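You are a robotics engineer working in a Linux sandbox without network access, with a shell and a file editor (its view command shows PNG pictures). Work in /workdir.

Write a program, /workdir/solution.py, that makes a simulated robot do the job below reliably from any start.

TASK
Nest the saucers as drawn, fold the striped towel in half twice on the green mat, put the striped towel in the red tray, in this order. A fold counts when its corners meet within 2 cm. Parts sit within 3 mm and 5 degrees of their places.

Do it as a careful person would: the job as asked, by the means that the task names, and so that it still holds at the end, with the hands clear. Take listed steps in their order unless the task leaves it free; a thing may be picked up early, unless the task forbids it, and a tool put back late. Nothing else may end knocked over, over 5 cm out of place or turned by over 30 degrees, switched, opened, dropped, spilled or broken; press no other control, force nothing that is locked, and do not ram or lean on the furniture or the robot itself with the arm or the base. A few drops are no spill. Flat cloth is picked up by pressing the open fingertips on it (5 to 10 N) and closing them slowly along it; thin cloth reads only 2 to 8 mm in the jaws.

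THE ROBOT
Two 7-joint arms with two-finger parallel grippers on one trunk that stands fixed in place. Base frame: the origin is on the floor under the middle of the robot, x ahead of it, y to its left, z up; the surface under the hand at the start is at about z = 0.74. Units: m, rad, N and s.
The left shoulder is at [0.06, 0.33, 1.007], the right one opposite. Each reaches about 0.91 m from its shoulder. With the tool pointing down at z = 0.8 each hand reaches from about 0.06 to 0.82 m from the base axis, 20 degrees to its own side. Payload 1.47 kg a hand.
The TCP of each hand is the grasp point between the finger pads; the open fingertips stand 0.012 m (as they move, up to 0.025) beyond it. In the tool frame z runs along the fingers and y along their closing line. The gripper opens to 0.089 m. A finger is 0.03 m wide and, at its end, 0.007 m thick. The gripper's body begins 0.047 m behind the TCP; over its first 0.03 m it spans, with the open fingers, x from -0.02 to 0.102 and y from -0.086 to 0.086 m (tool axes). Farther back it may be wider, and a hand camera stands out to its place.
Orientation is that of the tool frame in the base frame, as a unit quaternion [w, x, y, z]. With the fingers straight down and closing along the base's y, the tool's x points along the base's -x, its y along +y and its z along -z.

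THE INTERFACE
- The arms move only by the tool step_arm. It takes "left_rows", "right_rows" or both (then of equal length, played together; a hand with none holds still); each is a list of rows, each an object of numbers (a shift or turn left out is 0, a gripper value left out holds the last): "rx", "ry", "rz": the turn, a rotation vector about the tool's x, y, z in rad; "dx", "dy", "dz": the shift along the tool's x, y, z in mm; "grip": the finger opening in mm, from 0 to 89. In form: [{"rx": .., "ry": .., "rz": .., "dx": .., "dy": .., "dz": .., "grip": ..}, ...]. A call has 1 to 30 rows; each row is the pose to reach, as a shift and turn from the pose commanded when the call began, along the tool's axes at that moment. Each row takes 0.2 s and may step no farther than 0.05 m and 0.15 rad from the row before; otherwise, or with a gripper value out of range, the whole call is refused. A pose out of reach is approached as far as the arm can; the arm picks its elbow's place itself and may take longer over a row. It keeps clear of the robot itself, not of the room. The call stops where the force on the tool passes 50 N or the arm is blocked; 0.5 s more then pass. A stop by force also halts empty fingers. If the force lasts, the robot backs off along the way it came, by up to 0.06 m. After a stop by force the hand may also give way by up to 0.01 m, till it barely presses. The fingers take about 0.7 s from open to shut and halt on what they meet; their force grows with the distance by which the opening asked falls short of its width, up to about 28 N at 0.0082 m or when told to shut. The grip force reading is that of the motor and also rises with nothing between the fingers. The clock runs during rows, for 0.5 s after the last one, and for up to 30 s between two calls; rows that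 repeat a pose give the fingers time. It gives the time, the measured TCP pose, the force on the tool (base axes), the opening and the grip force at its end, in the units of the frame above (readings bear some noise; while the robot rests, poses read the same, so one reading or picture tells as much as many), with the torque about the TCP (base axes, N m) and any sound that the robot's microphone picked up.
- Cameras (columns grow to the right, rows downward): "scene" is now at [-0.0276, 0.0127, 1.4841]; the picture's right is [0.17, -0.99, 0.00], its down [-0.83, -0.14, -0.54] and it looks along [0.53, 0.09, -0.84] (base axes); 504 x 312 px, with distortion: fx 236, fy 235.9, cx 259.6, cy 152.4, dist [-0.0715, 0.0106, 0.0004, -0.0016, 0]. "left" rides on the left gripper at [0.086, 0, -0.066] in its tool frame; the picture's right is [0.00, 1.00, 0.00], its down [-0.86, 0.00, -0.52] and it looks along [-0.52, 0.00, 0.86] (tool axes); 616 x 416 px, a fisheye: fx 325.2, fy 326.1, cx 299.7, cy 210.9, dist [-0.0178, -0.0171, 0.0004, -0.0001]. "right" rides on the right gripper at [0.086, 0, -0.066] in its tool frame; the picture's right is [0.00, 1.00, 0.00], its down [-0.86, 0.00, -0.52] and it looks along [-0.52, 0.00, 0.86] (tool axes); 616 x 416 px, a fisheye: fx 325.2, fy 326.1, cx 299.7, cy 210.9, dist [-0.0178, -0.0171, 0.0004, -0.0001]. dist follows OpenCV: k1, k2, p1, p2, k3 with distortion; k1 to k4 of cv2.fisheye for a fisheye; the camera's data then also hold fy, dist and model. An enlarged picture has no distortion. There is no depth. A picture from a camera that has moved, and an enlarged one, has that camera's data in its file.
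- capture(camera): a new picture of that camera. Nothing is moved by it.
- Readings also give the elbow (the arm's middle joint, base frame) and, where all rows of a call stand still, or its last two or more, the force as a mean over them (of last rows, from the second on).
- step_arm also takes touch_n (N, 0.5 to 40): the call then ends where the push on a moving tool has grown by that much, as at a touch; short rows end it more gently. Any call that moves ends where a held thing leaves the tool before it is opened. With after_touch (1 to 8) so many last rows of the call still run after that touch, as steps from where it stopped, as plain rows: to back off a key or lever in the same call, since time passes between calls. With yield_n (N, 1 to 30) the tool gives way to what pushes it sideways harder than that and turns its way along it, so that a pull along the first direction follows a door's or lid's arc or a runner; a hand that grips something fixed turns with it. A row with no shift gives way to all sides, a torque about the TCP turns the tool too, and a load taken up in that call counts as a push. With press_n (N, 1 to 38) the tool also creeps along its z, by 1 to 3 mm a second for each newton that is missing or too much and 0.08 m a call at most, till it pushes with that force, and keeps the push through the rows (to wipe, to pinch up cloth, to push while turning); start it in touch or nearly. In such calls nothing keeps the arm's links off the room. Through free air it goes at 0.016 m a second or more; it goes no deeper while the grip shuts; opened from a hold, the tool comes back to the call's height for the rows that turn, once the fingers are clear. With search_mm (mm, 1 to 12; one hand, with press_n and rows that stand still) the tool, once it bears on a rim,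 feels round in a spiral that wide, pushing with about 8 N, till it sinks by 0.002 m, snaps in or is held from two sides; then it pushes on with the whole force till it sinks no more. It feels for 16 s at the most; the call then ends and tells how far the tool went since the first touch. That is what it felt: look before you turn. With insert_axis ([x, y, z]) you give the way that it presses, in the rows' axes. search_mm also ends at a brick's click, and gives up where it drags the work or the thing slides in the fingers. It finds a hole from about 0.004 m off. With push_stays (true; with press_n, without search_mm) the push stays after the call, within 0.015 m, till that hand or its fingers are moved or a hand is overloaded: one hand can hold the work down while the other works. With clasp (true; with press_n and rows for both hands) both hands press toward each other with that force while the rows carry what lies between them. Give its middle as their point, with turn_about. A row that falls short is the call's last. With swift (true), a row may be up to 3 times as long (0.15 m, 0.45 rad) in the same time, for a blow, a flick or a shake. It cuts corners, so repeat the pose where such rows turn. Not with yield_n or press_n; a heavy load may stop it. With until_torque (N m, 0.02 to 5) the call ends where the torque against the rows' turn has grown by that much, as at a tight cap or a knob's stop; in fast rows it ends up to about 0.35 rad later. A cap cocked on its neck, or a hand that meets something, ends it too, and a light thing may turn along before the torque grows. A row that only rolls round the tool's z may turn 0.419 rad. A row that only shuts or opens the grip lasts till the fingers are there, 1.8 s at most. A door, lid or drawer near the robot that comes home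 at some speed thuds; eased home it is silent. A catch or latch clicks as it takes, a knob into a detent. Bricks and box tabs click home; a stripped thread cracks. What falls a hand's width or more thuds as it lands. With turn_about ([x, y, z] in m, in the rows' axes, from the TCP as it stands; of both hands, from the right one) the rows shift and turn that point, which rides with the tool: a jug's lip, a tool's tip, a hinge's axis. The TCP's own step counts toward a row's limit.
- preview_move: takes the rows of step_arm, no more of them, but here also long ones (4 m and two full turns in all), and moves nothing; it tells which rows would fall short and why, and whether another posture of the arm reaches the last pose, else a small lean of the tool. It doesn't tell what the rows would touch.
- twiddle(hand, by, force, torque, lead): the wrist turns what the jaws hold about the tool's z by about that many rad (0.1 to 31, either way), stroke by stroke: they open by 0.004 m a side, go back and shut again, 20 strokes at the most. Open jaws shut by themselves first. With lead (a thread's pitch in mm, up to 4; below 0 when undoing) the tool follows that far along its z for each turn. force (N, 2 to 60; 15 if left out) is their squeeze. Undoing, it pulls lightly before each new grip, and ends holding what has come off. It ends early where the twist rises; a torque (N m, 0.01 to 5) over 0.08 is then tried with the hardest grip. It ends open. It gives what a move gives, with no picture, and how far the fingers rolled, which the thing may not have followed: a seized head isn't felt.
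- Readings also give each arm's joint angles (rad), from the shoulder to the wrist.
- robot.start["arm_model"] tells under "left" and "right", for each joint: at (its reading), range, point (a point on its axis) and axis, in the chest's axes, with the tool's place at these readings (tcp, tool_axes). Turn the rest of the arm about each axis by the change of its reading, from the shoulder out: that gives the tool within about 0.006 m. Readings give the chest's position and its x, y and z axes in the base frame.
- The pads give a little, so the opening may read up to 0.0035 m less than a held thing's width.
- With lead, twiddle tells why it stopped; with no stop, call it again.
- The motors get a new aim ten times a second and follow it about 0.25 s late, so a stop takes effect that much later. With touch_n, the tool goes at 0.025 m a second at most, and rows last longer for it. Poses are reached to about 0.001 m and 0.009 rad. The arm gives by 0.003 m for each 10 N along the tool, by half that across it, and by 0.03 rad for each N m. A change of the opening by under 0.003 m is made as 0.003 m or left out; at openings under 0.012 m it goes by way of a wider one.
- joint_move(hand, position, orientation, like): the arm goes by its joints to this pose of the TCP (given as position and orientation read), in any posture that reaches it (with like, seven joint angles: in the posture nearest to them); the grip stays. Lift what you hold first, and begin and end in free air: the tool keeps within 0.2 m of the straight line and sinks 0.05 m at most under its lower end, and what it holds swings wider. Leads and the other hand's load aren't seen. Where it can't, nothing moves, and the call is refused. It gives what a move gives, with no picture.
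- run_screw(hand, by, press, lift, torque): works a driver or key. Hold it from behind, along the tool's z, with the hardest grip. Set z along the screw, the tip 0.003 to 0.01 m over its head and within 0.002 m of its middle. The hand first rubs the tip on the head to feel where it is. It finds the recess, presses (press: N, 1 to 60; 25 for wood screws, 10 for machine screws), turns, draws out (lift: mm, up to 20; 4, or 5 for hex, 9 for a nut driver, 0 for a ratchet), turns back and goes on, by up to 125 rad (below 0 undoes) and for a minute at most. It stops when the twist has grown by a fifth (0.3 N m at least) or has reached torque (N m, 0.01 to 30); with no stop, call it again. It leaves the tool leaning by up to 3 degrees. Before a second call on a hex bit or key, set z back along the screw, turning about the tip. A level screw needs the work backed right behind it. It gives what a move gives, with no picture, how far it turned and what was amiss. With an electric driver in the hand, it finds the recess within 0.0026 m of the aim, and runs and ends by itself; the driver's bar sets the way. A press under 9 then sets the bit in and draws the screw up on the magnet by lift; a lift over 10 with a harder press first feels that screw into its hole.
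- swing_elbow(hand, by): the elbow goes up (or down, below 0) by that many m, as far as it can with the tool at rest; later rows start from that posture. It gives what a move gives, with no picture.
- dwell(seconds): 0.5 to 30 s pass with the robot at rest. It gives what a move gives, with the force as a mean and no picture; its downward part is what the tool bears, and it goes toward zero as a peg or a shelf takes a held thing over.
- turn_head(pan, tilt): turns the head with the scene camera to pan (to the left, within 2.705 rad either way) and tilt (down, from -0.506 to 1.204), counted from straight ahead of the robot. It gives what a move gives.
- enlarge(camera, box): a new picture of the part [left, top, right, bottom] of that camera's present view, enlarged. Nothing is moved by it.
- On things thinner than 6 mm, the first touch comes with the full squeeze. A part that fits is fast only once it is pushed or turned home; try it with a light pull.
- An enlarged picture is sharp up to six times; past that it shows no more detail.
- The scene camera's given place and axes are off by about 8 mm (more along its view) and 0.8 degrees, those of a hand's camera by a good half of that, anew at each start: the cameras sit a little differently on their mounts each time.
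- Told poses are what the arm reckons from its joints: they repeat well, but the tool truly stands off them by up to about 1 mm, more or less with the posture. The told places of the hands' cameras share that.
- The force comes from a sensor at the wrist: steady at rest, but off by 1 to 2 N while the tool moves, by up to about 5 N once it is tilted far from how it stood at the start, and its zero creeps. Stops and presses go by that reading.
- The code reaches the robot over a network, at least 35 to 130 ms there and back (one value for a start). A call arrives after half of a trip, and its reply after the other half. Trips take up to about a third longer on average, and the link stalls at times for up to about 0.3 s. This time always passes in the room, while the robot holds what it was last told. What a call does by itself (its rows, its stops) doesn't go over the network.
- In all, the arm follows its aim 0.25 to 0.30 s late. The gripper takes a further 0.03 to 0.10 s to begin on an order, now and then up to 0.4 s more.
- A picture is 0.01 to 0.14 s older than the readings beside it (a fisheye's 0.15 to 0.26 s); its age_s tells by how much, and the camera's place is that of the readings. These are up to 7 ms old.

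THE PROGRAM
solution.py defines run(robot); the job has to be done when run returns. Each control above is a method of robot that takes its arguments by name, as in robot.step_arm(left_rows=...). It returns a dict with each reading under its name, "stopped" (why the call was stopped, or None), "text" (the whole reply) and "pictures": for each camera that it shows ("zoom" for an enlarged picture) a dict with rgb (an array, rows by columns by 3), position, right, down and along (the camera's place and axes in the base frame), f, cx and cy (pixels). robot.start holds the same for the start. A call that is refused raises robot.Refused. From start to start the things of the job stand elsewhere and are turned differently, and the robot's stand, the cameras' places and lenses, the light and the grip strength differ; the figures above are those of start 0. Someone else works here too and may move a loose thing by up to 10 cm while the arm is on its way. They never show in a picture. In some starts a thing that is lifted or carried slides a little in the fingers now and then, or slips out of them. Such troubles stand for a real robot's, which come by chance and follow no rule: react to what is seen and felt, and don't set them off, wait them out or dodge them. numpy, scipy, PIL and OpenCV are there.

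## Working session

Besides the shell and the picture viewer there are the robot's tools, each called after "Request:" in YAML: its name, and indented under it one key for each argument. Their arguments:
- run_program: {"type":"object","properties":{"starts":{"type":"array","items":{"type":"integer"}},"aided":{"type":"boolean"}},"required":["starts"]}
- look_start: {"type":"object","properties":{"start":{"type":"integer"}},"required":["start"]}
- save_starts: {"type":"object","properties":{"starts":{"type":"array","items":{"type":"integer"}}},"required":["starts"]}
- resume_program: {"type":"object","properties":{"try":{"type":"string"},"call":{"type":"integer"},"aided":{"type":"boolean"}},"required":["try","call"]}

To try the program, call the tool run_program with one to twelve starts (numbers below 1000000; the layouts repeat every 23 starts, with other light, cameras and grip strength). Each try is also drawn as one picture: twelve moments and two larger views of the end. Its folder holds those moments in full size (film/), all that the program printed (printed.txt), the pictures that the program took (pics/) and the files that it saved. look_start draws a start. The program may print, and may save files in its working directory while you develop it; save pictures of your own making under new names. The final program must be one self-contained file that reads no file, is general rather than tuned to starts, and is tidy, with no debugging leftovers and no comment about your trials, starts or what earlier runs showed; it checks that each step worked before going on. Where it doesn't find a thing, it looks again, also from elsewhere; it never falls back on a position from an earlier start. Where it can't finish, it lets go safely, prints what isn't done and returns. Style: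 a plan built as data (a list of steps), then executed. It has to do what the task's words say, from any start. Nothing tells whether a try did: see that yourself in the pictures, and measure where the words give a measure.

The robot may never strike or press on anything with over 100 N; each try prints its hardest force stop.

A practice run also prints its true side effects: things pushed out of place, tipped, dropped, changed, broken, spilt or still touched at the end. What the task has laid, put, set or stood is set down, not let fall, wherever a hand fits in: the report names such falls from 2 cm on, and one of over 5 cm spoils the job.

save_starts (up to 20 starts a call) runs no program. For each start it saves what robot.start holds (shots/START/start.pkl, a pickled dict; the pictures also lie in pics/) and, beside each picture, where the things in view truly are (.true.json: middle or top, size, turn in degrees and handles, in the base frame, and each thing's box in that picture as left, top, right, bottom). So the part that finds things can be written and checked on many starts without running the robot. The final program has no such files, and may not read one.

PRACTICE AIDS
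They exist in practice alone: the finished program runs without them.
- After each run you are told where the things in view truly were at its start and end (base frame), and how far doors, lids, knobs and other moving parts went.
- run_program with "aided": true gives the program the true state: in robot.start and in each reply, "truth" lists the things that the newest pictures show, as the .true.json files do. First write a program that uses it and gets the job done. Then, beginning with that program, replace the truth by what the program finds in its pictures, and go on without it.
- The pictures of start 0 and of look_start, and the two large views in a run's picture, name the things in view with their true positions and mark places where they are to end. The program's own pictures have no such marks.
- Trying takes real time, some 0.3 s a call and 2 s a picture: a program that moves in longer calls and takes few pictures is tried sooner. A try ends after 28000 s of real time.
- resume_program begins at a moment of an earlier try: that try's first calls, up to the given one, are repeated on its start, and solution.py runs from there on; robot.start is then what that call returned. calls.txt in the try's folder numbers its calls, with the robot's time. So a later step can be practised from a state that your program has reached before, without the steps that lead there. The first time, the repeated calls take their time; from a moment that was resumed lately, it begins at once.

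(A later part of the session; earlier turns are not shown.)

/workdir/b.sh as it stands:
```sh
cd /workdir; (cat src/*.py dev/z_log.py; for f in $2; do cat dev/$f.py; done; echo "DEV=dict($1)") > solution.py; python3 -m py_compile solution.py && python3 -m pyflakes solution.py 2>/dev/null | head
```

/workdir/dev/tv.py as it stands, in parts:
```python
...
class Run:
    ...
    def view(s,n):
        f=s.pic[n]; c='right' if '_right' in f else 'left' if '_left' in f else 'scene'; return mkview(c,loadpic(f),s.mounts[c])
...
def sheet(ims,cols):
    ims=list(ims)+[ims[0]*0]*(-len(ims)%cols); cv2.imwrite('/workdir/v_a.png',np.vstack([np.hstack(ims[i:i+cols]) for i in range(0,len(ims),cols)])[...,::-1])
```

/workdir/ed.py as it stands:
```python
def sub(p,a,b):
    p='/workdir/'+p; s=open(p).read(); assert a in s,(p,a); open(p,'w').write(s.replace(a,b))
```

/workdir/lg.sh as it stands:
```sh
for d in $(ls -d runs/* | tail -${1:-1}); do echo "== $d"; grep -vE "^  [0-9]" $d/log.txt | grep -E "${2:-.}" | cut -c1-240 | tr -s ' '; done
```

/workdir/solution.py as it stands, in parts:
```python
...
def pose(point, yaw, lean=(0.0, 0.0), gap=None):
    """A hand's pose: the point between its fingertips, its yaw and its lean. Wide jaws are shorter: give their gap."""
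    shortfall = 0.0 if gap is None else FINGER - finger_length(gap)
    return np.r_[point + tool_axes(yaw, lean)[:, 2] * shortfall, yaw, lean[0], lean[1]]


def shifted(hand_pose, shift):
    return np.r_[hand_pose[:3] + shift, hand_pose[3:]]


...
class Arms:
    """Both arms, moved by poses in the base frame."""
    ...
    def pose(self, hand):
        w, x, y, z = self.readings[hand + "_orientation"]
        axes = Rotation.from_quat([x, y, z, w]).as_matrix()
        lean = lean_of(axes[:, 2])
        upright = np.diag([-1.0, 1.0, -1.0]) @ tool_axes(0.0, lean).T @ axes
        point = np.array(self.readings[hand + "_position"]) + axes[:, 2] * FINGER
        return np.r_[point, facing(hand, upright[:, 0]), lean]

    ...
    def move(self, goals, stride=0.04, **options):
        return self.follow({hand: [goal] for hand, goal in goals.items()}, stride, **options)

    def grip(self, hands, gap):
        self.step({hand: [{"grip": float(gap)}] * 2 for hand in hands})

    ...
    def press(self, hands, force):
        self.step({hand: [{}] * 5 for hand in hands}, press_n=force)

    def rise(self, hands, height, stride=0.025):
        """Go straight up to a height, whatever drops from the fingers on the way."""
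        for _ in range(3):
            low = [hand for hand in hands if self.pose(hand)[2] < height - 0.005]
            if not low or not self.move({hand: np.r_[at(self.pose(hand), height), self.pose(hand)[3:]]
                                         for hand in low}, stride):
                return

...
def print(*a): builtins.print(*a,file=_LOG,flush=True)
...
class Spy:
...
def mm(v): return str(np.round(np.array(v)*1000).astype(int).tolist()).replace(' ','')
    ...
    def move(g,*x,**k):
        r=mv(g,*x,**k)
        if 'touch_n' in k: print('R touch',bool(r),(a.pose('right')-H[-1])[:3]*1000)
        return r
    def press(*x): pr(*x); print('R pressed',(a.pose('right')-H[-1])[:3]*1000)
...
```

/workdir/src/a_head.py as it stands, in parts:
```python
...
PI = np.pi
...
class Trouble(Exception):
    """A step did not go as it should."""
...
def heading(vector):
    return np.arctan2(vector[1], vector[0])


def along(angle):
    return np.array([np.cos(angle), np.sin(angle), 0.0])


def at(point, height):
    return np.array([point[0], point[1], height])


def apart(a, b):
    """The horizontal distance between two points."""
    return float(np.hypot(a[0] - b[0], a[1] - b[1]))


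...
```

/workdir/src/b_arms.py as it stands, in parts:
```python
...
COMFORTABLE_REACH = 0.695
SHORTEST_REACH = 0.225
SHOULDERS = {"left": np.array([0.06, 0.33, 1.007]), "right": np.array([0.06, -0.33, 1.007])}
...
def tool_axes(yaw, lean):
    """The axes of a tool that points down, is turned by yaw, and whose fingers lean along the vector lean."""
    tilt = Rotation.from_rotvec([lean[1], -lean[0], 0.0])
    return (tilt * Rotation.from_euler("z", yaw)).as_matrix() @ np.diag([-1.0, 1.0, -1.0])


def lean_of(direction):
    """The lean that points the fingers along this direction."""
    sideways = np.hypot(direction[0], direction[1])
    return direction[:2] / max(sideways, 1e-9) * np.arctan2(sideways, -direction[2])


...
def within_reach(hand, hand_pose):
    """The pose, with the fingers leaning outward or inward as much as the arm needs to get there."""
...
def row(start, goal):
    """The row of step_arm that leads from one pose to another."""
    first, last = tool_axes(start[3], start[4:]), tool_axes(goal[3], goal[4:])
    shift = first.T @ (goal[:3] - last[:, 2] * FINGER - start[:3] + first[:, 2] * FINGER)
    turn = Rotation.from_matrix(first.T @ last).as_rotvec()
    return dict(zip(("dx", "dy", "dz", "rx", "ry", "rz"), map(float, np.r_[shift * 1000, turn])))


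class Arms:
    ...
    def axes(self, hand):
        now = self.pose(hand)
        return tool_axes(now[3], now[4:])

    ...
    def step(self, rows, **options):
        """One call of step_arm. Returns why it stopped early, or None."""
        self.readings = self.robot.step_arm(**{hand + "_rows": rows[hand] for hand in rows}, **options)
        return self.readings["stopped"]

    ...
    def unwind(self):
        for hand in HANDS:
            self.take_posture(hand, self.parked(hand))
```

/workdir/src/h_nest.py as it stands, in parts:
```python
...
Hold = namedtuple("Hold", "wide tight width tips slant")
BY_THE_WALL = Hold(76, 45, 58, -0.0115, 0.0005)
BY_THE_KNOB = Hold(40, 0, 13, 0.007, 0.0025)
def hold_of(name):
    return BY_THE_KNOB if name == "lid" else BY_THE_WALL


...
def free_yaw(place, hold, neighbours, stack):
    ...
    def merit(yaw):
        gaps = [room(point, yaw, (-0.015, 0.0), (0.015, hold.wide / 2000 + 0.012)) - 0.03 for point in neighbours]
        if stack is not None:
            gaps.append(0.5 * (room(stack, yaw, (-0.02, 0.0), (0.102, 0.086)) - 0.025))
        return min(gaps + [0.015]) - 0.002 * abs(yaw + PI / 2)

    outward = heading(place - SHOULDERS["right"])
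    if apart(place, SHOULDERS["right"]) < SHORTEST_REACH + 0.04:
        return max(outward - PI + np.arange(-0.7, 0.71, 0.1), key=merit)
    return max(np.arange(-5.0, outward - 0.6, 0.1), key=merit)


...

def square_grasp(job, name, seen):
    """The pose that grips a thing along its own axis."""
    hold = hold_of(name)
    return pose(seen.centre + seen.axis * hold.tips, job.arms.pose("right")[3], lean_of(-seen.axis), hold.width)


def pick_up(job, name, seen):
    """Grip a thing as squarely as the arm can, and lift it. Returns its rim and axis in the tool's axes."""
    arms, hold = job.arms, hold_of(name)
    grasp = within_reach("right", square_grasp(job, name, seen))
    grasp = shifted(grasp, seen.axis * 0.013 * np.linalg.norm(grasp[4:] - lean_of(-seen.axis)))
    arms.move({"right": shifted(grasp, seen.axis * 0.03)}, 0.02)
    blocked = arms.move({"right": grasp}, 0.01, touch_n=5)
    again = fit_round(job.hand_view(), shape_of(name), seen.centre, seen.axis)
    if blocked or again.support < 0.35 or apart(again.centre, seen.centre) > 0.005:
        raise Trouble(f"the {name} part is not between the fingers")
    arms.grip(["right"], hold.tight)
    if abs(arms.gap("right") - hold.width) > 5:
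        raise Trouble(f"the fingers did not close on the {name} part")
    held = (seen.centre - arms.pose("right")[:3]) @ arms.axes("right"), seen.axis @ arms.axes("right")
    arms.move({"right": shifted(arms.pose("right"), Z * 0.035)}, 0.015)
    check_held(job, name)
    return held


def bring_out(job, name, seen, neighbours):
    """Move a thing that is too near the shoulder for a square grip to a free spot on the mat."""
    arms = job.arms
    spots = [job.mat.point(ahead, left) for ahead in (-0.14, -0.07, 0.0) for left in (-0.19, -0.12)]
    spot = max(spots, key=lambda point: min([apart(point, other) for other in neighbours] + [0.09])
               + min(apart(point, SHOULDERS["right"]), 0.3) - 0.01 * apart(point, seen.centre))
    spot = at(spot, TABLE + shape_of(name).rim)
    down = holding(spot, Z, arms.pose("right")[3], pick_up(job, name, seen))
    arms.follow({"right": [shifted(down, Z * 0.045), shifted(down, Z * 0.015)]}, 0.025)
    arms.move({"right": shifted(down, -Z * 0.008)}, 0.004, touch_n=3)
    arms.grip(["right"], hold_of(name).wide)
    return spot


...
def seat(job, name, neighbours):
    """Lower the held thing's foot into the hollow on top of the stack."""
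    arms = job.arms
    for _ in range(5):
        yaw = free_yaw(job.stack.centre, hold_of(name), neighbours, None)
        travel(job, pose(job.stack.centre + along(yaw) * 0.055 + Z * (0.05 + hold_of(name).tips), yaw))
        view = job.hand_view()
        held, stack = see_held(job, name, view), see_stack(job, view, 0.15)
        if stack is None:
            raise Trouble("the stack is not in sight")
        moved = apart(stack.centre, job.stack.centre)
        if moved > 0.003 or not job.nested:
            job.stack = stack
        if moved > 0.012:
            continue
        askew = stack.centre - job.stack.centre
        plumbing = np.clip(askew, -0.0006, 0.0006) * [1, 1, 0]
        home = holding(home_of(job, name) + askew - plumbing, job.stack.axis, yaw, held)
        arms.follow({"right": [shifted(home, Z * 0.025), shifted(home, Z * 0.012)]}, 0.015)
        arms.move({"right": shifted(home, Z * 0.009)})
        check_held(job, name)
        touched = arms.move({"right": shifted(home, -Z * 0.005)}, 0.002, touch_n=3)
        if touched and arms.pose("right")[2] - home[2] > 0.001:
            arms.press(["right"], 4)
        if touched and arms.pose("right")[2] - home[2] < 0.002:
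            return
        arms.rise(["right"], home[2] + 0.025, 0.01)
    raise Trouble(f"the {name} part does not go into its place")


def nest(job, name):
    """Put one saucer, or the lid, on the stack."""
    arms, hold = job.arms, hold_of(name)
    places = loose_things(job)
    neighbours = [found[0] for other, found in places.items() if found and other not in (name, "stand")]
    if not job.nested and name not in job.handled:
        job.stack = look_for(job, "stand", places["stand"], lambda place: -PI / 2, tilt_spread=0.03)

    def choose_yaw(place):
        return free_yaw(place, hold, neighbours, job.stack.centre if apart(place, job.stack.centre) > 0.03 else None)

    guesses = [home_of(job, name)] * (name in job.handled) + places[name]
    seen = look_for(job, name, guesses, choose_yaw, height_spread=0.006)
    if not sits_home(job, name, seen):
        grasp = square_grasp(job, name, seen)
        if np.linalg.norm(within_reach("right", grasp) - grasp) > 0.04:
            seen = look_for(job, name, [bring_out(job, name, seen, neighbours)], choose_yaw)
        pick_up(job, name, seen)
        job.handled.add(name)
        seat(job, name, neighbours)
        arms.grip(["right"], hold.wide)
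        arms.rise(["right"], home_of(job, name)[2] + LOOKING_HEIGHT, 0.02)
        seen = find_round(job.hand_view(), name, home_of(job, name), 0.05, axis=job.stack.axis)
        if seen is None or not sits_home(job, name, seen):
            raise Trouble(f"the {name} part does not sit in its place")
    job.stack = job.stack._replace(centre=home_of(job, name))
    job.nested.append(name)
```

```bash
cd /workdir; awk '/^  (3[4-9]|4[0-4]|5[7-9]|6[0-8]) |^R (37|45|60|68)|R touch|R pressed/' runs/091_start14/log.txt | head -42 | cut -c1-170; python3 - <<'E'
exec(open('dev/tv.py').read())
R=Run('runs/091_start14'); ims=[]
for n in (37,45,60,68): ims.append(cv2.resize(R.view(n).rgb.astype(np.uint8),(616,416)))
sheet(ims,2)
E
```

```text
  34 t46.5 right [0.242, -0.5121, 0.8091] F [0.2, 0.0, -0.4] op 0.0575 20.3 j [-0.452, -0.869] 
  35 t50.7 right [0.5489, -0.4103, 0.8227] F [0.2, 0.1, -0.4] op 0.0575 19.7 j [-0.134, -1.646] 
R 37 held [  0.1   1.1 -13.5] [-0.1  0.2]
R 37 stand sup 1.00 tilt 0.7/0 err [ 1.3  0.1 -0.3]
  38 t53.5 right [0.5554, -0.3571, 0.7955] F [0.3, 0.1, -0.3] op 0.0575 19.9 j [-0.093, -1.532] 
  39 t54.2 right [0.5551, -0.3572, 0.7919] F [0.2, 0.0, -0.4] op 0.0575 19.8 j [-0.093, -1.532] 
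  40 t56.0 right [0.5552, -0.3572, 0.7843] F [0.4, 0.0, 0.1] op 0.0575 19.7 j [-0.089, -1.534] stopped in row 6 (right hand): the force on the tool changed
R touch True [-0.1 -0.2  1. ]
  41 t57.6 right [0.5556, -0.3573, 0.7841] F [-1.1, 0.1, 3.8] op 0.0575 19.9 j [-0.089, -1.536] 
R pressed [ 0.3 -0.3  0.8]
  42 t59.2 right [0.5556, -0.3573, 0.7842] F [0.1, 0.0, 0.1] op 0.0755 0.1 j [-0.089, -1.534] 
  43 t60.6 right [0.555, -0.3572, 0.8555] F [0.1, -0.1, 0.0] op 0.0755 0.0 j [-0.093, -1.515] 
R 45 blue sup 0.96 tilt 1.0/0 err [1.3 0.9 0.7]
  57 t77.3 right [0.4672, -0.3327, 0.8098] F [0.1, -0.1, -0.4] op 0.0571 20.1 j [-0.131, -2.253] 
  58 t79.5 right [0.555, -0.4122, 0.8343] F [0.1, -0.1, -0.2] op 0.0571 20.2 j [-0.229, -1.784] 
R 60 held [  0.1   0.4 -13.6] [ 0.4 -0.1]
R 60 blue sup 1.00 tilt 0.1/0 err [1.3 0.3 0. ]
  61 t82.3 right [0.5555, -0.3573, 0.8085] F [0.0, -0.4, -0.7] op 0.0571 20.2 j [-0.183, -1.667] 
  62 t83.1 right [0.5564, -0.3575, 0.8064] F [0.0, 0.0, -0.3] op 0.0571 20.1 j [-0.182, -1.669] 
  63 t85.1 right [0.5566, -0.3576, 0.7983] F [-0.2, -0.1, 0.6] op 0.0571 19.9 j [-0.176, -1.672] stopped in row 7 (right hand): the force on the tool changed
R touch True [ 0.5 -0.3  1.4]
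  64 t86.7 right [0.5569, -0.3577, 0.7981] F [-1.2, 0.3, 4.0] op 0.0571 20.2 j [-0.178, -1.669] 
R pressed [ 0.8 -0.4  1.2]
  65 t87.8 right [0.5567, -0.3576, 0.7967] F [0.0, -0.3, 0.1] op 0.0755 0.1 j [-0.176, -1.677] 
  66 t89.2 right [0.5557, -0.3576, 0.8703] F [-0.2, -0.2, 0.2] op 0.0755 0.1 j [-0.185, -1.644] 
R 68 green sup 0.93 tilt 1.2/0 err [0.9 1.6 0.9]
R touch True [ 0.3 -0.2 -0.4]
R touch True [ 0.4 -0.2  1.4]
R pressed [ 0.9 -0.1  1.2]
R touch True [ 0.5 -0.1  1.1]
R pressed [ 0.7 -0.1  0.9]
```

View /workdir/v_a.png

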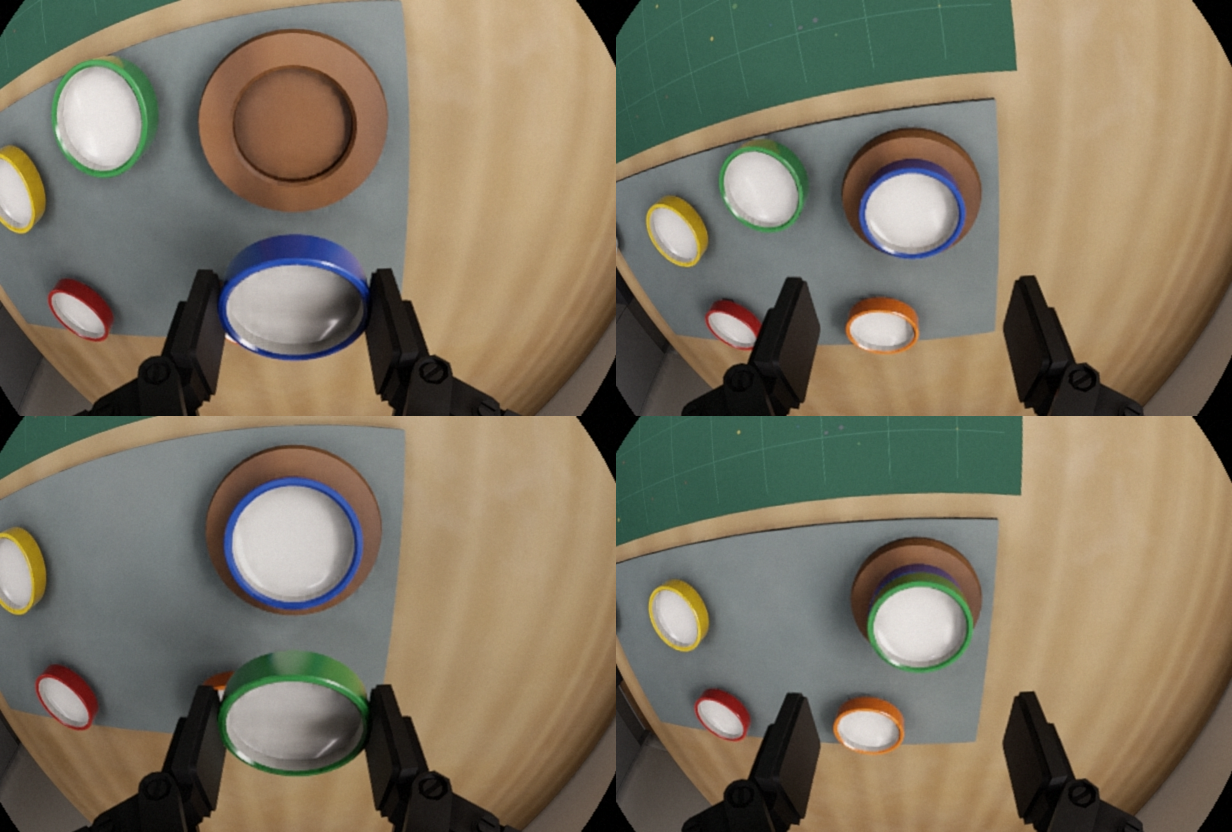

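```bash
cd /workdir; sed -n 60,68p runs/091_start14/calls.txt | cut -c1-250; cp solution.py /tmp/sol_keep.py; cat > dev/p1.py <<'E'
def run(robot):
    spy=Spy(robot); a=Arms(spy)
    def tr(tag):
        r=spy.capture(camera='right'); print('R',tag,[(t['name'][:9],mm(np.array(t['centre'])-[0.555,-0.357,0.75]),t.get('tilt')) for t in r['truth'] if 'saucer' in t['name'] and np.hypot(*(np.array(t['centre'])[:2]-[0.555,-0.357]))<0.02])
    tr('start')
    p=a.pose('right'); goal=shifted(p,np.array([-0.0003,0.0002,-0.0145]))
    a.move({'right':goal},0.002,touch_n=3); tr('touch')
    a.press(['right'],4); tr('press')
    a.grip(['right'],76); tr('open')
    a.rise(['right'],0.846,0.02); tr('up')
E
sh b.sh "" p1
```

```text
60 80.6 s capture
61 82.3 s step_arm
62 83.1 s step_arm
63 85.1 s step_arm
64 86.7 s step_arm
65 87.8 s step_arm
66 89.2 s step_arm
67 90.3 s dwell
68 90.3 s capture
```

Request:
resume_program:
  try: "091_start14"
  call: 62
  aided: true

```text
start 14: the program ran to its end; ended at 90 s after 9 calls; force stops 0; side effects: none; picture: runs/092_start14/film.png
truly, at the start (base frame, m): blue mixing saucer middle [0.241, -0.507, 0.755], turned -20.0 degrees; green mixing saucer middle [0.466, -0.334, 0.755], turned 5.0 degrees; yellow mixing saucer middle [0.369, -0.357, 0.755], turned -90.0 degrees; orange mixing saucer middle [0.516, -0.468, 0.755], turned -22.0 degrees; red mixing saucer middle [0.371, -0.465, 0.755], turned 71.0 degrees; saucer lid middle [0.236, -0.345, 0.76], turned -1.0 degrees; striped towel middle [0.332, 0.264, 0.74], its own corners [[0.491, 0.447, 0.783], [0.232, 0.467, 0.694], [0.171, 0.091, 0.7], [0.439, 0.033, 0.744]], 96% lying open; green mat top [0.425, -0.05, 0.74], turned -90.0 degrees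; linen tray top [0.625, 0.325, 0.744], turned -90.0 degrees; saucer stand middle [0.555, -0.357, 0.753], turned -90.0 degrees; saucer board middle [0.425, -0.405, 0.743], turned -90.0 degrees; red tray middle [0.625, 0.325, 0.752], turned -90.0 degrees
truly, at the end (base frame, m): blue mixing saucer middle [0.558, -0.358, 0.764], turned 67.0 degrees; green mixing saucer middle [0.559, -0.358, 0.778], turned -36.0 degrees; yellow mixing saucer middle [0.369, -0.357, 0.755], turned -90.0 degrees; orange mixing saucer middle [0.516, -0.468, 0.755], turned -22.0 degrees; red mixing saucer middle [0.371, -0.465, 0.755], turned 71.0 degrees; saucer lid middle [0.236, -0.345, 0.76], turned -1.0 degrees; striped towel middle [0.332, 0.264, 0.74], its own corners [[0.491, 0.447, 0.783], [0.232, 0.467, 0.694], [0.171, 0.091, 0.7], [0.439, 0.033, 0.744]], 96% lying open; green mat top [0.425, -0.05, 0.74], turned -90.0 degrees; linen tray top [0.625, 0.325, 0.744], turned -90.0 degrees; saucer stand middle [0.557, -0.357, 0.753], turned -90.0 degrees; saucer board middle [0.425, -0.405, 0.743], turned -90.0 degrees; red tray middle [0.625, 0.325, 0.752], turned -90.0 degrees
```

```bash
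cd /workdir; d=$(ls -d runs/* | tail -1); cat $d/log.txt | cut -c1-200
```

```text
R start [('blue mixi', '[0,-1,14]', 0), ('green mix', '[1,-1,37]', 1), ('saucer st', '[0,0,3]', 0)]
  2 t85.1 right [0.5567, -0.3578, 0.7983] F [-0.2, -0.2, 0.9] op 0.0571 19.6 j [-0.178, -1.672] stopped in row 7 (right hand): the force on the tool changed
R touch [('blue mixi', '[1,-1,14]', 0), ('green mix', '[1,-1,29]', 1), ('saucer st', '[0,0,3]', 0)]
  4 t86.7 right [0.557, -0.3579, 0.7982] F [-1.0, -0.1, 3.9] op 0.0571 20.2 j [-0.178, -1.669] 
R press [('blue mixi', '[1,-1,14]', 0), ('green mix', '[2,-1,28]', 1), ('saucer st', '[0,0,3]', 0)]
  6 t88.8 right [0.5569, -0.3579, 0.7983] F [0.0, -0.2, 0.2] op 0.0755 0.0 j [-0.176, -1.672] 
R open [('blue mixi', '[3,-1,14]', 0), ('green mix', '[4,-1,28]', 0), ('saucer st', '[2,0,3]', 0)]
  8 t90.4 right [0.5561, -0.3575, 0.8679] F [0.1, -0.3, -0.3] op 0.0755 0.1 j [-0.187, -1.639] 
R up [('blue mixi', '[3,-1,14]', 0), ('green mix', '[4,-1,28]', 0), ('saucer st', '[2,0,3]', 0)]
```

```bash
cd /workdir; python3 - <<'E'
import json,numpy as np,glob,re
for d in sorted(glob.glob('runs/08[89]*')+glob.glob('runs/091*14')):
    L=open(d+'/log.txt').read().split('\n')
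    TR={}
    for l in open(d+'/truth.jsonl'):
        j=json.loads(l); TR[j['n']]={t['name']:t for t in j['truth']}
    def stand(n,dirn):
        ks=sorted([k for k in TR if 'saucer stand' in TR[k] and (k-n)*dirn>0],key=lambda k:abs(k-n)); return np.array(TR[ks[0]]['saucer stand']['centre'][:2]) if ks else np.zeros(2)
    print(d)
    for i,l in enumerate(L):
        if l.startswith('R touch'):
            n=int([x for x in L[:i] if re.match(r'  \d',x)][-1].split()[0]); pr=L[i+2].startswith('R pressed') or L[i+1].startswith('R pressed')
            last=[x for x in L[:i+(2 if pr else 0)] if re.match(r'  \d',x)][-1]
            print('   ',n,'P' if pr else '-',re.search(r'F \[.*?\]',last).group(0),np.round((stand(n,1)-stand(n,-1))*1000))
E
```

```text
runs/088_start0
    40 P F [-0.9, 0.4, 2.7] [ 0. -1.]
    63 P F [0.4, 0.0, 3.4] [-1. -1.]
    71 - F [0.6, 0.0, 1.0] [ 0. -1.]
    93 - F [0.2, -0.3, 1.3] [0. 0.]
    115 - F [0.3, -0.5, 0.0] [0. 0.]
    136 - F [-0.2, -0.2, 0.5] [0. 0.]
    161 - F [0.0, -0.5, 0.8] [0. 0.]
runs/089_start1
runs/089_start2
runs/089_start3
    43 P F [-1.2, -0.8, 3.4] [ 0. -1.]
    69 - F [-0.2, 0.3, -0.2] [0. 0.]
    94 - F [0.1, 0.1, 0.0] [0. 0.]
    119 - F [0.0, 0.3, -0.5] [1. 0.]
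    143 - F [-0.1, -0.1, 0.3] [0. 0.]
    167 P F [0.6, 0.2, 3.0] [0. 0.]
    196 - F [0.0, 0.1, -0.1] [0. 0.]
runs/089_start4
    40 - F [-0.1, -0.1, 0.6] [0. 0.]
    64 - F [-0.2, 0.0, 0.0] [0. 0.]
    88 - F [-0.5, 0.0, 0.4] [0. 0.]
    112 P F [-1.3, 0.0, 3.8] [0. 0.]
    136 - F [-0.3, -0.2, 0.1] [0. 0.]
    163 - F [-0.2, 0.0, 0.3] [0. 0.]
runs/089_start5
    40 - F [0.0, -0.5, 0.3] [0. 0.]
    74 - F [-0.2, -0.2, 0.1] [0. 0.]
    98 - F [-0.2, -0.1, 0.5] [0. 0.]
    124 - F [0.3, -0.3, 0.8] [0. 0.]
    147 P F [-0.8, -0.3, 3.3] [0. 0.]
    175 - F [0.3, -0.5, -0.7] [0. 0.]
runs/089_start6
    40 P F [-1.1, -0.3, 3.5] [0. 0.]
    65 - F [-0.2, -0.3, 0.0] [0. 0.]
    89 - F [0.2, 0.0, 0.3] [0. 0.]
    113 - F [0.0, 0.0, 0.5] [0. 0.]
    136 P F [-1.1, -0.2, 3.8] [0. 0.]
    164 - F [0.0, 0.1, -0.2] [0. 0.]
runs/091_start14
    40 P F [-1.1, 0.1, 3.8] [0. 0.]
    63 P F [-1.2, 0.3, 4.0] [3. 0.]
    99 - F [0.3, -0.2, 0.0] [0. 0.]
    123 P F [-0.5, -0.1, 3.4] [0. 0.]
    145 P F [-0.8, 0.2, 4.0] [0. 0.]
```

```bash
cd /workdir; cat > dev/p1.py <<'E'
def run(robot):
    spy=Spy(robot); a=Arms(spy)
    def tr(tag):
        r=spy.capture(camera='right'); print('R',tag,[(t['name'][:9],mm(np.array(t['centre'])-[0.555,-0.357,0.75]),t.get('tilt')) for t in r['truth'] if 'saucer' in t['name'] and np.hypot(*(np.array(t['centre'])[:2]-[0.555,-0.357]))<0.02])
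    p=a.pose('right'); goal=shifted(p,np.array([-0.0003,0.0002,-0.0145]))
    a.move({'right':goal},0.002,touch_n=3); tr('touch')
    a.press(['right'],4); tr('press')
    a.step({'right':[{'grip':g} for g in (52.,55.5,59.,62.5,66.,76.)]}); tr('open')
    for k in range(4):
        a.grip(['right'],45); tr('closed')
        a.press(['right'],4); tr('press')
        if k%2: a.step({'right':[{'grip':g} for g in (52.,55.5,59.,62.5,66.,76.)]}); tr('open slow')
        else: a.grip(['right'],76); tr('open fast')
        a.move({'right':shifted(a.pose('right'),Z*0.001)})
E
sh b.sh "" p1
```

```text
(no output)
```

Request:
resume_program:
  try: "091_start14"
  call: 62
  aided: true

```text
start 14: the program ran to its end; ended at 113 s after 34 calls; force stops 0; side effects: none; picture: runs/093_start14/film.png
truly, at the start (base frame, m): blue mixing saucer middle [0.241, -0.507, 0.755], turned -20.0 degrees; green mixing saucer middle [0.466, -0.334, 0.755], turned 5.0 degrees; yellow mixing saucer middle [0.369, -0.357, 0.755], turned -90.0 degrees; orange mixing saucer middle [0.516, -0.468, 0.755], turned -22.0 degrees; red mixing saucer middle [0.371, -0.465, 0.755], turned 71.0 degrees; saucer lid middle [0.236, -0.345, 0.76], turned -1.0 degrees; striped towel middle [0.332, 0.264, 0.74], its own corners [[0.491, 0.447, 0.783], [0.232, 0.467, 0.694], [0.171, 0.091, 0.7], [0.439, 0.033, 0.744]], 96% lying open; green mat top [0.425, -0.05, 0.74], turned -90.0 degrees; linen tray top [0.625, 0.325, 0.744], turned -90.0 degrees; saucer stand middle [0.555, -0.357, 0.753], turned -90.0 degrees; saucer board middle [0.425, -0.405, 0.743], turned -90.0 degrees; red tray middle [0.625, 0.325, 0.752], turned -90.0 degrees
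truly, at the end (base frame, m): blue mixing saucer middle [0.554, -0.357, 0.764], turned 69.0 degrees; green mixing saucer middle [0.555, -0.357, 0.778], turned -33.0 degrees; yellow mixing saucer middle [0.369, -0.357, 0.755], turned -90.0 degrees; orange mixing saucer middle [0.516, -0.468, 0.755], turned -22.0 degrees; red mixing saucer middle [0.371, -0.465, 0.755], turned 71.0 degrees; saucer lid middle [0.236, -0.345, 0.76], turned -1.0 degrees; striped towel middle [0.332, 0.264, 0.74], its own corners [[0.491, 0.447, 0.783], [0.232, 0.467, 0.694], [0.171, 0.091, 0.7], [0.439, 0.033, 0.744]], 96% lying open; green mat top [0.425, -0.05, 0.74], turned -90.0 degrees; linen tray top [0.625, 0.325, 0.744], turned -90.0 degrees; saucer stand middle [0.555, -0.357, 0.753], turned -88.0 degrees; saucer board middle [0.425, -0.405, 0.743], turned -90.0 degrees; red tray middle [0.625, 0.325, 0.752], turned -90.0 degrees
```

```bash
cd /workdir; d=$(ls -d runs/* | tail -1); cat $d/log.txt | cut -c1-130
```

```text
  1 t85.0 right [0.5567, -0.3576, 0.7982] F [0.1, -0.1, 0.5] op 0.0571 19.7 j [-0.178, -1.672] stopped in row 7 (right hand): the 
R touch [('blue mixi', '[1,-1,14]', 0), ('green mix', '[1,-1,29]', 1), ('saucer st', '[0,0,3]', 0)]
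  3 t86.6 right [0.557, -0.3577, 0.7981] F [-0.9, -0.1, 3.6] op 0.0571 19.5 j [-0.178, -1.67] 
R press [('blue mixi', '[1,-1,14]', 0), ('green mix', '[2,-1,28]', 1), ('saucer st', '[0,0,3]', 0)]
  5 t89.3 right [0.5567, -0.3578, 0.7981] F [0.0, -0.3, 0.0] op 0.0755 0.1 j [-0.178, -1.672] 
R open [('blue mixi', '[3,-1,14]', 0), ('green mix', '[4,-1,28]', 0), ('saucer st', '[2,0,3]', 0)]
  7 t90.7 right [0.5569, -0.3578, 0.7984] F [0.6, -0.3, 0.9] op 0.0568 19.8 j [-0.178, -1.672] 
R closed [('blue mixi', '[3,-1,14]', 0), ('green mix', '[2,-1,28]', 0), ('saucer st', '[2,0,3]', 0)]
  9 t92.3 right [0.5575, -0.3578, 0.7984] F [-0.8, -0.1, 4.2] op 0.0568 20.2 j [-0.176, -1.672] 
R press [('blue mixi', '[3,-1,14]', 0), ('green mix', '[2,-1,28]', 0), ('saucer st', '[2,0,3]', 0)]
  11 t94.0 right [0.5572, -0.3578, 0.7983] F [0.2, -0.2, 0.0] op 0.0765 0.0 j [-0.176, -1.67] 
R open fast [('blue mixi', '[3,-1,14]', 0), ('green mix', '[2,-1,28]', 0), ('saucer st', '[2,0,3]', 0)]
  13 t94.8 right [0.5569, -0.3576, 0.7973] F [0.0, -0.1, 0.0] op 0.0765 0.1 j [-0.176, -1.672] 
  14 t96.0 right [0.5571, -0.3576, 0.7976] F [0.5, -0.1, 0.8] op 0.0568 19.5 j [-0.176, -1.672] 
R closed [('blue mixi', '[3,-1,14]', 0), ('green mix', '[2,-1,28]', 0), ('saucer st', '[2,0,3]', 0)]
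  16 t97.7 right [0.5574, -0.3577, 0.7975] F [-0.8, -0.2, 3.9] op 0.0568 19.9 j [-0.176, -1.672] 
R press [('blue mixi', '[3,-1,14]', 0), ('green mix', '[2,-1,28]', 0), ('saucer st', '[2,0,3]', 0)]
  18 t100.5 right [0.5571, -0.3577, 0.7975] F [-0.1, -0.1, 0.0] op 0.0755 0.1 j [-0.176, -1.672] 
R open slow [('blue mixi', '[3,-1,14]', 0), ('green mix', '[2,-1,28]', 0), ('saucer st', '[2,0,3]', 0)]
  20 t101.4 right [0.5571, -0.3578, 0.7964] F [0.0, -0.1, 0.0] op 0.0755 0.0 j [-0.175, -1.672] 
  21 t102.8 right [0.5571, -0.3578, 0.7966] F [-0.2, -0.1, 0.6] op 0.0581 19.5 j [-0.176, -1.672] 
R closed [('blue mixi', '[2,-1,14]', 0), ('green mix', '[2,-1,28]', 0), ('saucer st', '[2,0,3]', 0)]
  23 t104.4 right [0.5576, -0.3579, 0.7966] F [0.4, -0.3, 3.3] op 0.0581 20.2 j [-0.175, -1.672] 
R press [('blue mixi', '[2,-1,14]', 0), ('green mix', '[2,-1,28]', 0), ('saucer st', '[3,0,3]', 0)]
  25 t105.6 right [0.5566, -0.3578, 0.7947] F [0.1, -0.2, -0.1] op 0.0755 0.0 j [-0.175, -1.672] 
R open fast [('blue mixi', '[-7,0,14]', 0), ('green mix', '[-8,0,28]', 0), ('saucer st', '[-6,1,3]', 0)]
  27 t106.5 right [0.5565, -0.3578, 0.7959] F [0.0, -0.1, -0.1] op 0.0755 0.0 j [-0.175, -1.672] 
  28 t107.8 right [0.5571, -0.3579, 0.7968] F [-0.7, 0.1, 2.5] op 0.0581 19.7 j [-0.175, -1.67] 
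R closed [('blue mixi', '[1,0,14]', 0), ('green mix', '[2,0,28]', 0), ('saucer st', '[0,0,3]', 0)]
  30 t109.5 right [0.5573, -0.358, 0.7968] F [-1.2, 0.1, 4.0] op 0.0581 19.7 j [-0.175, -1.67] 
R press [('blue mixi', '[1,0,14]', 0), ('green mix', '[2,0,28]', 0), ('saucer st', '[0,0,3]', 0)]
  32 t112.0 right [0.5571, -0.358, 0.7967] F [0.0, -0.1, -0.1] op 0.0762 0.1 j [-0.175, -1.67] 
R open slow [('blue mixi', '[-1,0,14]', 0), ('green mix', '[0,0,28]', 0), ('saucer st', '[0,0,3]', 0)]
  34 t112.8 right [0.5571, -0.3581, 0.7956] F [0.2, -0.1, -0.3] op 0.0762 0.0 j [-0.175, -1.67] 
```

```bash
cd /workdir; cat > dev/p1.py <<'E'
SHORTEST_REACH=0.0
def run(robot):
    spy=Spy(robot); a=Arms(spy); a.unwind()
    for ang in (-0.9,-0.4,0.0,0.5):
        u=along(ang); S=at(SHOULDERS['right'],0.80)
        a.move({'right':pose(S+u*0.30,ang-PI)})
        for z in (0.752,0.82):
            rs=np.arange(0.24,0.095,-0.005); now=a.pose('right')
            r=robot.preview_move(right_rows=[row(now,pose(at(S+u*q,z),ang-PI)) for q in rs])
            print('R',ang,z,r['text'][:420].replace('\n',' | '))
E
sh b.sh "" p1
```

```text
(no output)
```

Request:
run_program:
  starts: [0]

```text
start 0: the program ran to its end; ended at 14 s after 14 calls; force stops 0; side effects: none; picture: runs/094_start0/film.png
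truly, at the start (base frame, m): blue mixing saucer middle [0.33, -0.353, 0.755], turned -90.0 degrees; green mixing saucer middle [0.511, -0.228, 0.755], turned 159.0 degrees; yellow mixing saucer middle [0.411, -0.187, 0.752], turned 33.0 degrees; orange mixing saucer middle [0.51, -0.415, 0.753], turned 113.0 degrees; red mixing saucer middle [0.425, -0.304, 0.755], turned 93.0 degrees; saucer lid middle [0.313, -0.211, 0.76], turned 103.0 degrees; striped towel middle [0.398, 0.346, 0.742], its own corners [[0.582, 0.52, 0.745], [0.302, 0.575, 0.715], [0.216, 0.176, 0.722], [0.503, 0.114, 0.744]], 100% lying open; green mat top [0.475, 0.05, 0.74], turned -90.0 degrees; linen tray top [0.675, 0.425, 0.744], turned -90.0 degrees; red tray middle [0.675, 0.425, 0.752], turned -90.0 degrees; saucer board middle [0.475, -0.305, 0.743], turned -90.0 degrees; saucer stand middle [0.605, -0.257, 0.753], turned -90.0 degrees
truly, at the end (base frame, m): blue mixing saucer middle [0.33, -0.353, 0.755], turned -90.0 degrees; green mixing saucer middle [0.511, -0.228, 0.755], turned 159.0 degrees; yellow mixing saucer middle [0.411, -0.187, 0.752], turned 33.0 degrees; orange mixing saucer middle [0.51, -0.415, 0.753], turned 113.0 degrees; red mixing saucer middle [0.425, -0.304, 0.755], turned 93.0 degrees; saucer lid middle [0.313, -0.211, 0.76], turned 103.0 degrees; striped towel middle [0.398, 0.346, 0.742], its own corners [[0.582, 0.52, 0.745], [0.302, 0.575, 0.715], [0.216, 0.176, 0.722], [0.503, 0.114, 0.744]], 100% lying open; green mat top [0.475, 0.05, 0.74], turned -90.0 degrees; linen tray top [0.675, 0.425, 0.744], turned -90.0 degrees; saucer board middle [0.475, -0.305, 0.743], turned -90.0 degrees; saucer stand middle [0.605, -0.257, 0.753], turned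 -90.0 degrees; red tray middle [0.675, 0.425, 0.752], turned -90.0 degrees
```

```bash
cd /workdir; d=$(ls -d runs/* | tail -1); cat $d/log.txt | cut -c1-450
```

```text
  1 t3.2 left [0.4001, 0.5004, 1.0039] F [-0.4, 0.2, 0.1] op 0.0887 0.0 j [-0.045, -0.449] 
  2 t6.4 right [0.3998, -0.5001, 1.0042] F [0.3, -0.3, 0.3] op 0.0887 0.0 j [-0.052, -0.445] 
  3 t8.6 right [0.2473, -0.5642, 0.8233] F [-0.1, 0.1, 0.5] op 0.0887 0.0 j [-0.194, 0.072] 
R -0.9 0.752 right hand would fall short: row 15, 16, 17, 18, 19, 20, 21, 22, 23, 24, 25, 26, 27, 28, 29 (row 15: joint 4 at its end (1 is at the shoulder); short by 0.004 m and 0.0 rad; no clear posture reaches the last pose from here; it does with the tool turned by [0.401, 0.332, 0.0] rad about the base axes)
R -0.9 0.82 right hand would fall short: row 23, 24, 25, 26, 27, 28, 29 (row 23: joint 2, 4 at its end (1 is at the shoulder); short by 0.006 m and 0.0 rad; no clear posture reaches the last pose from here; it does with the tool turned by [0.052, 0.524, 0.0] rad about the base axes)
  4 t10.4 right [0.3364, -0.4467, 0.8236] F [0.0, -0.2, 0.0] op 0.0887 0.0 j [0.009, 0.01] 
R -0.4 0.752 right hand would fall short: row 15, 16, 17, 18, 19, 20, 21, 22, 23, 24, 25, 26, 27, 28, 29 (row 15: joint 4 at its end (1 is at the shoulder); short by 0.004 m and 0.0 rad; no clear posture reaches the last pose from here; it does with the tool turned by [-0.192, 0.489, 0.0] rad about the base axes)
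R -0.4 0.82 right hand would fall short: row 23, 24, 25, 26, 27, 28, 29 (row 23: joint 2, 4 at its end (1 is at the shoulder); short by 0.007 m and 0.0 rad; no clear posture reaches the last pose from here; it does with the tool turned by [-0.192, 0.489, 0.0] rad about the base axes)
  5 t12.2 right [0.3594, -0.3299, 0.8242] F [0.0, -0.1, 0.3] op 0.0887 0.1 j [0.155, -0.061] 
R 0.0 0.752 right hand would fall short: row 13, 15, 16, 17, 18, 19, 20, 21, 22, 23, 24, 25, 26, 27, 28, 29 (row 13: the arm would meet the robot's body; short by 0.005 m and 0.0 rad; no clear posture reaches the last pose from here; it does with the tool turned by [-0.367, 0.367, 0.0] rad about the base axes)
R 0.0 0.82 right hand would fall short: row 23, 24, 25, 26, 27, 28, 29 (row 23: joint 2, 4 at its end (1 is at the shoulder); short by 0.006 m and 0.0 rad; no clear posture reaches the last pose from here; it does with the tool turned by [-0.367, 0.367, 0.0] rad about the base axes)
  6 t14.1 right [0.3235, -0.1861, 0.8243] F [0.2, -0.3, 0.2] op 0.0887 0.0 j [0.34, -0.141] 
R 0.5 0.752 right hand would fall short: row 13, 16, 17, 18, 19, 20, 21, 22, 23, 24, 25, 26, 27, 28, 29 (row 13: the arm would meet the robot's body; short by 0.004 m and 0.0 rad; no clear posture reaches the last pose from here; it does with the tool turned by [-0.122, 0.227, 0.0] rad about the base axes)
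R 0.5 0.82 right hand would fall short: row 23, 24, 25, 26, 27, 28, 29 (row 23: joint 2, 4 at its end (1 is at the shoulder); short by 0.005 m and 0.0 rad; no clear posture reaches the last pose from here; it does with the tool turned by [-0.506, 0.157, 0.0] rad about the base axes)
```

```bash
cd /workdir; python3 - <<'E'
from ed import sub
sub('src/b_arms.py','SHORTEST_REACH = 0.225','SHORTEST_REACH = 0.195')
f='src/h_nest.py'
sub(f,'Hold(76, 45, 58, -0.0115, 0.0005)','Hold(76, 45, 58, -0.0105, 0.0005)')
sub(f,'''        return min(gaps + [0.015]) - 0.002 * abs(yaw + PI / 2)

    outward = heading(place - SHOULDERS["right"])
    if apart(place, SHOULDERS["right"]) < SHORTEST_REACH + 0.04:
        return max(outward - PI + np.arange(-0.7, 0.71, 0.1), key=merit)
    return max(np.arange(-5.0, outward - 0.6, 0.1), key=merit)
''','''        return min(gaps + [0.015]) - 0.002 * abs(yaw - liked)

    outward = heading(place - SHOULDERS["right"])
    if apart(place, SHOULDERS["right"]) < SHORTEST_REACH + 0.08:
        liked, yaws = outward - PI, outward - PI + np.arange(-0.7, 0.71, 0.1)
    else:
        liked, yaws = -PI / 2, np.arange(-5.0, outward - 0.6, 0.1)
    return max(yaws, key=merit)
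''')
s=open(f).read()
a=s.index('def square_grasp'); b=s.index('    arms.move({"right": shifted(grasp, seen.axis * 0.03)}')
s=s[:a]+'''def grasp_of(job, name, seen):
    """The pose that grips a thing with the jaws square to its axis, and how far the arm's reach pitches the fingers."""
    hold, yaw = hold_of(name), job.arms.pose("right")[3]
    square = tool_axes(yaw, lean_of(-seen.axis))
    for pitch in sorted(np.arange(-30, 31) * 0.02, key=abs):
        tips = seen.centre + seen.axis * (hold.tips + max(0.0, 0.015 * abs(pitch) - 0.004))
        grasp = pose(tips, yaw, lean_of(square @ [np.sin(pitch), 0.0, np.cos(pitch)]), hold.width)
        if np.array_equal(within_reach("right", grasp), grasp):
            return grasp, abs(pitch)
    raise Trouble(f"the {name} part is out of reach")


def pick_up(job, name, seen):
    """Grip a thing and lift it. Returns its rim and axis in the tool's axes."""
    arms, hold = job.arms, hold_of(name)
    grasp = grasp_of(job, name, seen)[0]
'''+s[b:]
open(f,'w').write(s)
sub(f,'''"""Move a thing that is too near the shoulder for a square grip to a free spot on the mat."""''','''"""Set a thing that cannot be gripped squarely where it lies on a free spot of the mat."""''')
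sub(f,'''        grasp = square_grasp(job, name, seen)
        if np.linalg.norm(within_reach("right", grasp) - grasp) > 0.04:
''','''        if grasp_of(job, name, seen)[1] > 0.07 or (name == "lid" and seen.axis[2] < np.cos(0.06)):
''')
sub(f,'''        if touched and arms.pose("right")[2] - home[2] > 0.001:
            arms.press(["right"], 4)
        if touched and arms.pose("right")[2] - home[2] < 0.002:
            return
''','''        if touched and arms.pose("right")[2] - home[2] < 0.0022:
            return
        if touched:
            arms.press(["right"], 4)
            if arms.pose("right")[2] - home[2] < 0.002:
                arms.move({"right": shifted(arms.pose("right"), Z * 0.002)})
                return
''')
sub(f,'apart(again.centre, seen.centre) > 0.005','apart(again.centre, seen.centre) > 0.007')
E
sh b.sh "leaflet=1,only='nest'"
```

```text
(no output)
```

Request:
run_program:
  starts: [24,14]
  aided: true

```text
start 24: the program ran to its end; ended at 80 s after 61 calls; force stops 0; side effects: none; picture: runs/095_start24/film.png
truly, at the start (base frame, m): blue mixing saucer middle [0.231, -0.316, 0.753], turned -13.0 degrees; green mixing saucer middle [0.455, -0.285, 0.755], turned 105.0 degrees; yellow mixing saucer middle [0.34, -0.238, 0.755], turned 95.0 degrees; orange mixing saucer middle [0.46, -0.416, 0.753], turned -90.0 degrees; red mixing saucer middle [0.369, -0.353, 0.755], turned -90.0 degrees; saucer lid middle [0.236, -0.207, 0.76], turned 65.0 degrees; striped towel middle [0.358, 0.366, 0.742], its own corners [[0.52, 0.555, 0.735], [0.222, 0.567, 0.712], [0.204, 0.164, 0.742], [0.504, 0.158, 0.744]], 98% lying open; green mat top [0.425, 0.05, 0.74], turned -90.0 degrees; linen tray top [0.625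, 0.425, 0.744], turned -90.0 degrees; saucer stand middle [0.555, -0.257, 0.753], turned -90.0 degrees; saucer board middle [0.425, -0.305, 0.743], turned -90.0 degrees; red tray middle [0.625, 0.425, 0.752], turned -90.0 degrees
truly, at the end (base frame, m): blue mixing saucer middle [0.231, -0.316, 0.753], turned -13.0 degrees; green mixing saucer middle [0.455, -0.285, 0.755], turned 105.0 degrees; yellow mixing saucer middle [0.34, -0.238, 0.755], turned 95.0 degrees; orange mixing saucer middle [0.46, -0.416, 0.753], turned -90.0 degrees; red mixing saucer middle [0.369, -0.353, 0.755], turned -90.0 degrees; saucer lid middle [0.236, -0.207, 0.76], turned 65.0 degrees; striped towel middle [0.358, 0.366, 0.742], its own corners [[0.52, 0.555, 0.735], [0.222, 0.567, 0.712], [0.204, 0.164, 0.742], [0.504, 0.158, 0.744]], 98% lying open; green mat top [0.425, 0.05, 0.74], turned -90.0 degrees; linen tray top [0.625, 0.425, 0.744], turned -90.0 degrees; saucer board middle [0.425, -0.305, 0.743], turned -90.0 degrees; red tray middle [0.625, 0.425, 0.752], turned -90.0 degrees; saucer stand middle [0.555, -0.257, 0.753], turned -90.0 degrees

start 14: the program ran to its end; ended at 222 s after 171 calls; force stops 0; side effects: none; picture: runs/095_start14/film.png
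truly, at the start (base frame, m): blue mixing saucer middle [0.241, -0.507, 0.755], turned -20.0 degrees; green mixing saucer middle [0.466, -0.334, 0.755], turned 5.0 degrees; yellow mixing saucer middle [0.369, -0.357, 0.755], turned -90.0 degrees; orange mixing saucer middle [0.516, -0.468, 0.755], turned -22.0 degrees; red mixing saucer middle [0.371, -0.465, 0.755], turned 71.0 degrees; saucer lid middle [0.236, -0.345, 0.76], turned -1.0 degrees; striped towel middle [0.332, 0.264, 0.74], its own corners [[0.491, 0.447, 0.783], [0.232, 0.467, 0.694], [0.171, 0.091, 0.7], [0.439, 0.033, 0.744]], 96% lying open; green mat top [0.425, -0.05, 0.74], turned -90.0 degrees; linen tray top [0.625, 0.325, 0.744], turned -90.0 degrees; saucer stand middle [0.555, -0.357, 0.753], turned -90.0 degrees; saucer board middle [0.425, -0.405, 0.743], turned -90.0 degrees; red tray middle [0.625, 0.325, 0.752], turned -90.0 degrees
truly, at the end (base frame, m): blue mixing saucer middle [0.555, -0.358, 0.764], turned 107.0 degrees; green mixing saucer middle [0.555, -0.357, 0.778], turned -36.0 degrees; yellow mixing saucer middle [0.555, -0.356, 0.791], turned -90.0 degrees; orange mixing saucer middle [0.554, -0.356, 0.805], turned 128.0 degrees; red mixing saucer middle [0.554, -0.357, 0.818], turned 72.0 degrees; saucer lid middle [0.554, -0.357, 0.835], turned -1.0 degrees; striped towel middle [0.332, 0.264, 0.74], its own corners [[0.491, 0.447, 0.783], [0.232, 0.467, 0.694], [0.171, 0.091, 0.7], [0.439, 0.033, 0.744]], 96% lying open; green mat top [0.425, -0.05, 0.74], turned -90.0 degrees; linen tray top [0.625, 0.325, 0.744], turned -90.0 degrees; saucer stand middle [0.555, -0.357, 0.753], turned -90.0 degrees; saucer board middle [0.425, -0.405, 0.743], turned -90.0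 degrees; red tray middle [0.625, 0.325, 0.752], turned -90.0 degrees
```

```bash
cd /workdir; sh lg.sh 2 "^(STEP|nest|R touch|R pressed|STACK|CRASH|Not|Done|.*#)|lid|blue"
```

```text
== runs/095_start14
STEP 0 survey the table t=0
STEP 20 nest the blue part t=28
R 28 blue sup 0.93 tilt 13.8/15 err [ 0.4 -1.1 0.2]
R touch True [ 0.1 -0.4 1. ]
R 44 blue sup 0.93 tilt 0.7/0 err [1.1 0.9 0.8]
STEP 44 nest the green part t=64
R 59 blue sup 1.00 tilt 0.3/0 err [0.8 0.3 0.4]
R touch True [-0.1 -0.1 0.9]
STEP 66 nest the yellow part t=88
R touch True [ 0.4 0.4 -1.3]
STEP 89 nest the orange part t=116
R touch True [0.4 0.4 0.9]
STEP 112 nest the red part t=149
R touch True [ 0.2 -0.6 1.1]
STEP 133 nest the lid part t=173
R 138 lid sup 0.93 tilt 12.0/15 err [ 5.5 -0.4 0.8]
R 150 lid sup 1.00 tilt 0.6/0 err [2.1 2.9 2.2]
R touch True [ 0.5 0.9 -1.3]
R 166 lid sup 1.00 tilt 1.7/0 err [1.3 2.7 1.4]
Done.
STACK [-2,-1] ['[0,-1,11]0', '[0,0,25]0', '[0,1,38]0', '[-1,1,52]0', '[-1,0,65]0', '[-1,0,82]0']
== runs/095_start24
STEP 0 survey the table t=0
STEP 20 nest the blue part t=30
nest the blue part: row 14 steps farther than a row can; nothing moved
STEP 28 nest the blue part t=43
nest the blue part: row 14 steps farther than a row can; nothing moved
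STEP 35 nest the blue part t=52
nest the blue part: row 14 steps farther than a row can; nothing moved
STEP 42 nest the blue part t=61
nest the blue part: row 14 steps farther than a row can; nothing moved
STEP 49 nest the blue part t=70
nest the blue part: row 14 steps farther than a row can; nothing moved
Not done: nest the blue part; nest the green part; nest the yellow part; nest the orange part; nest the red part; nest the lid part
STACK [-1,1] ['[-324,-59,0]11', '[-100,-28,2]0', '[-215,19,2]0', '[-95,-159,0]11', '[-186,-96,2]0', '[-319,50,7]15']
```

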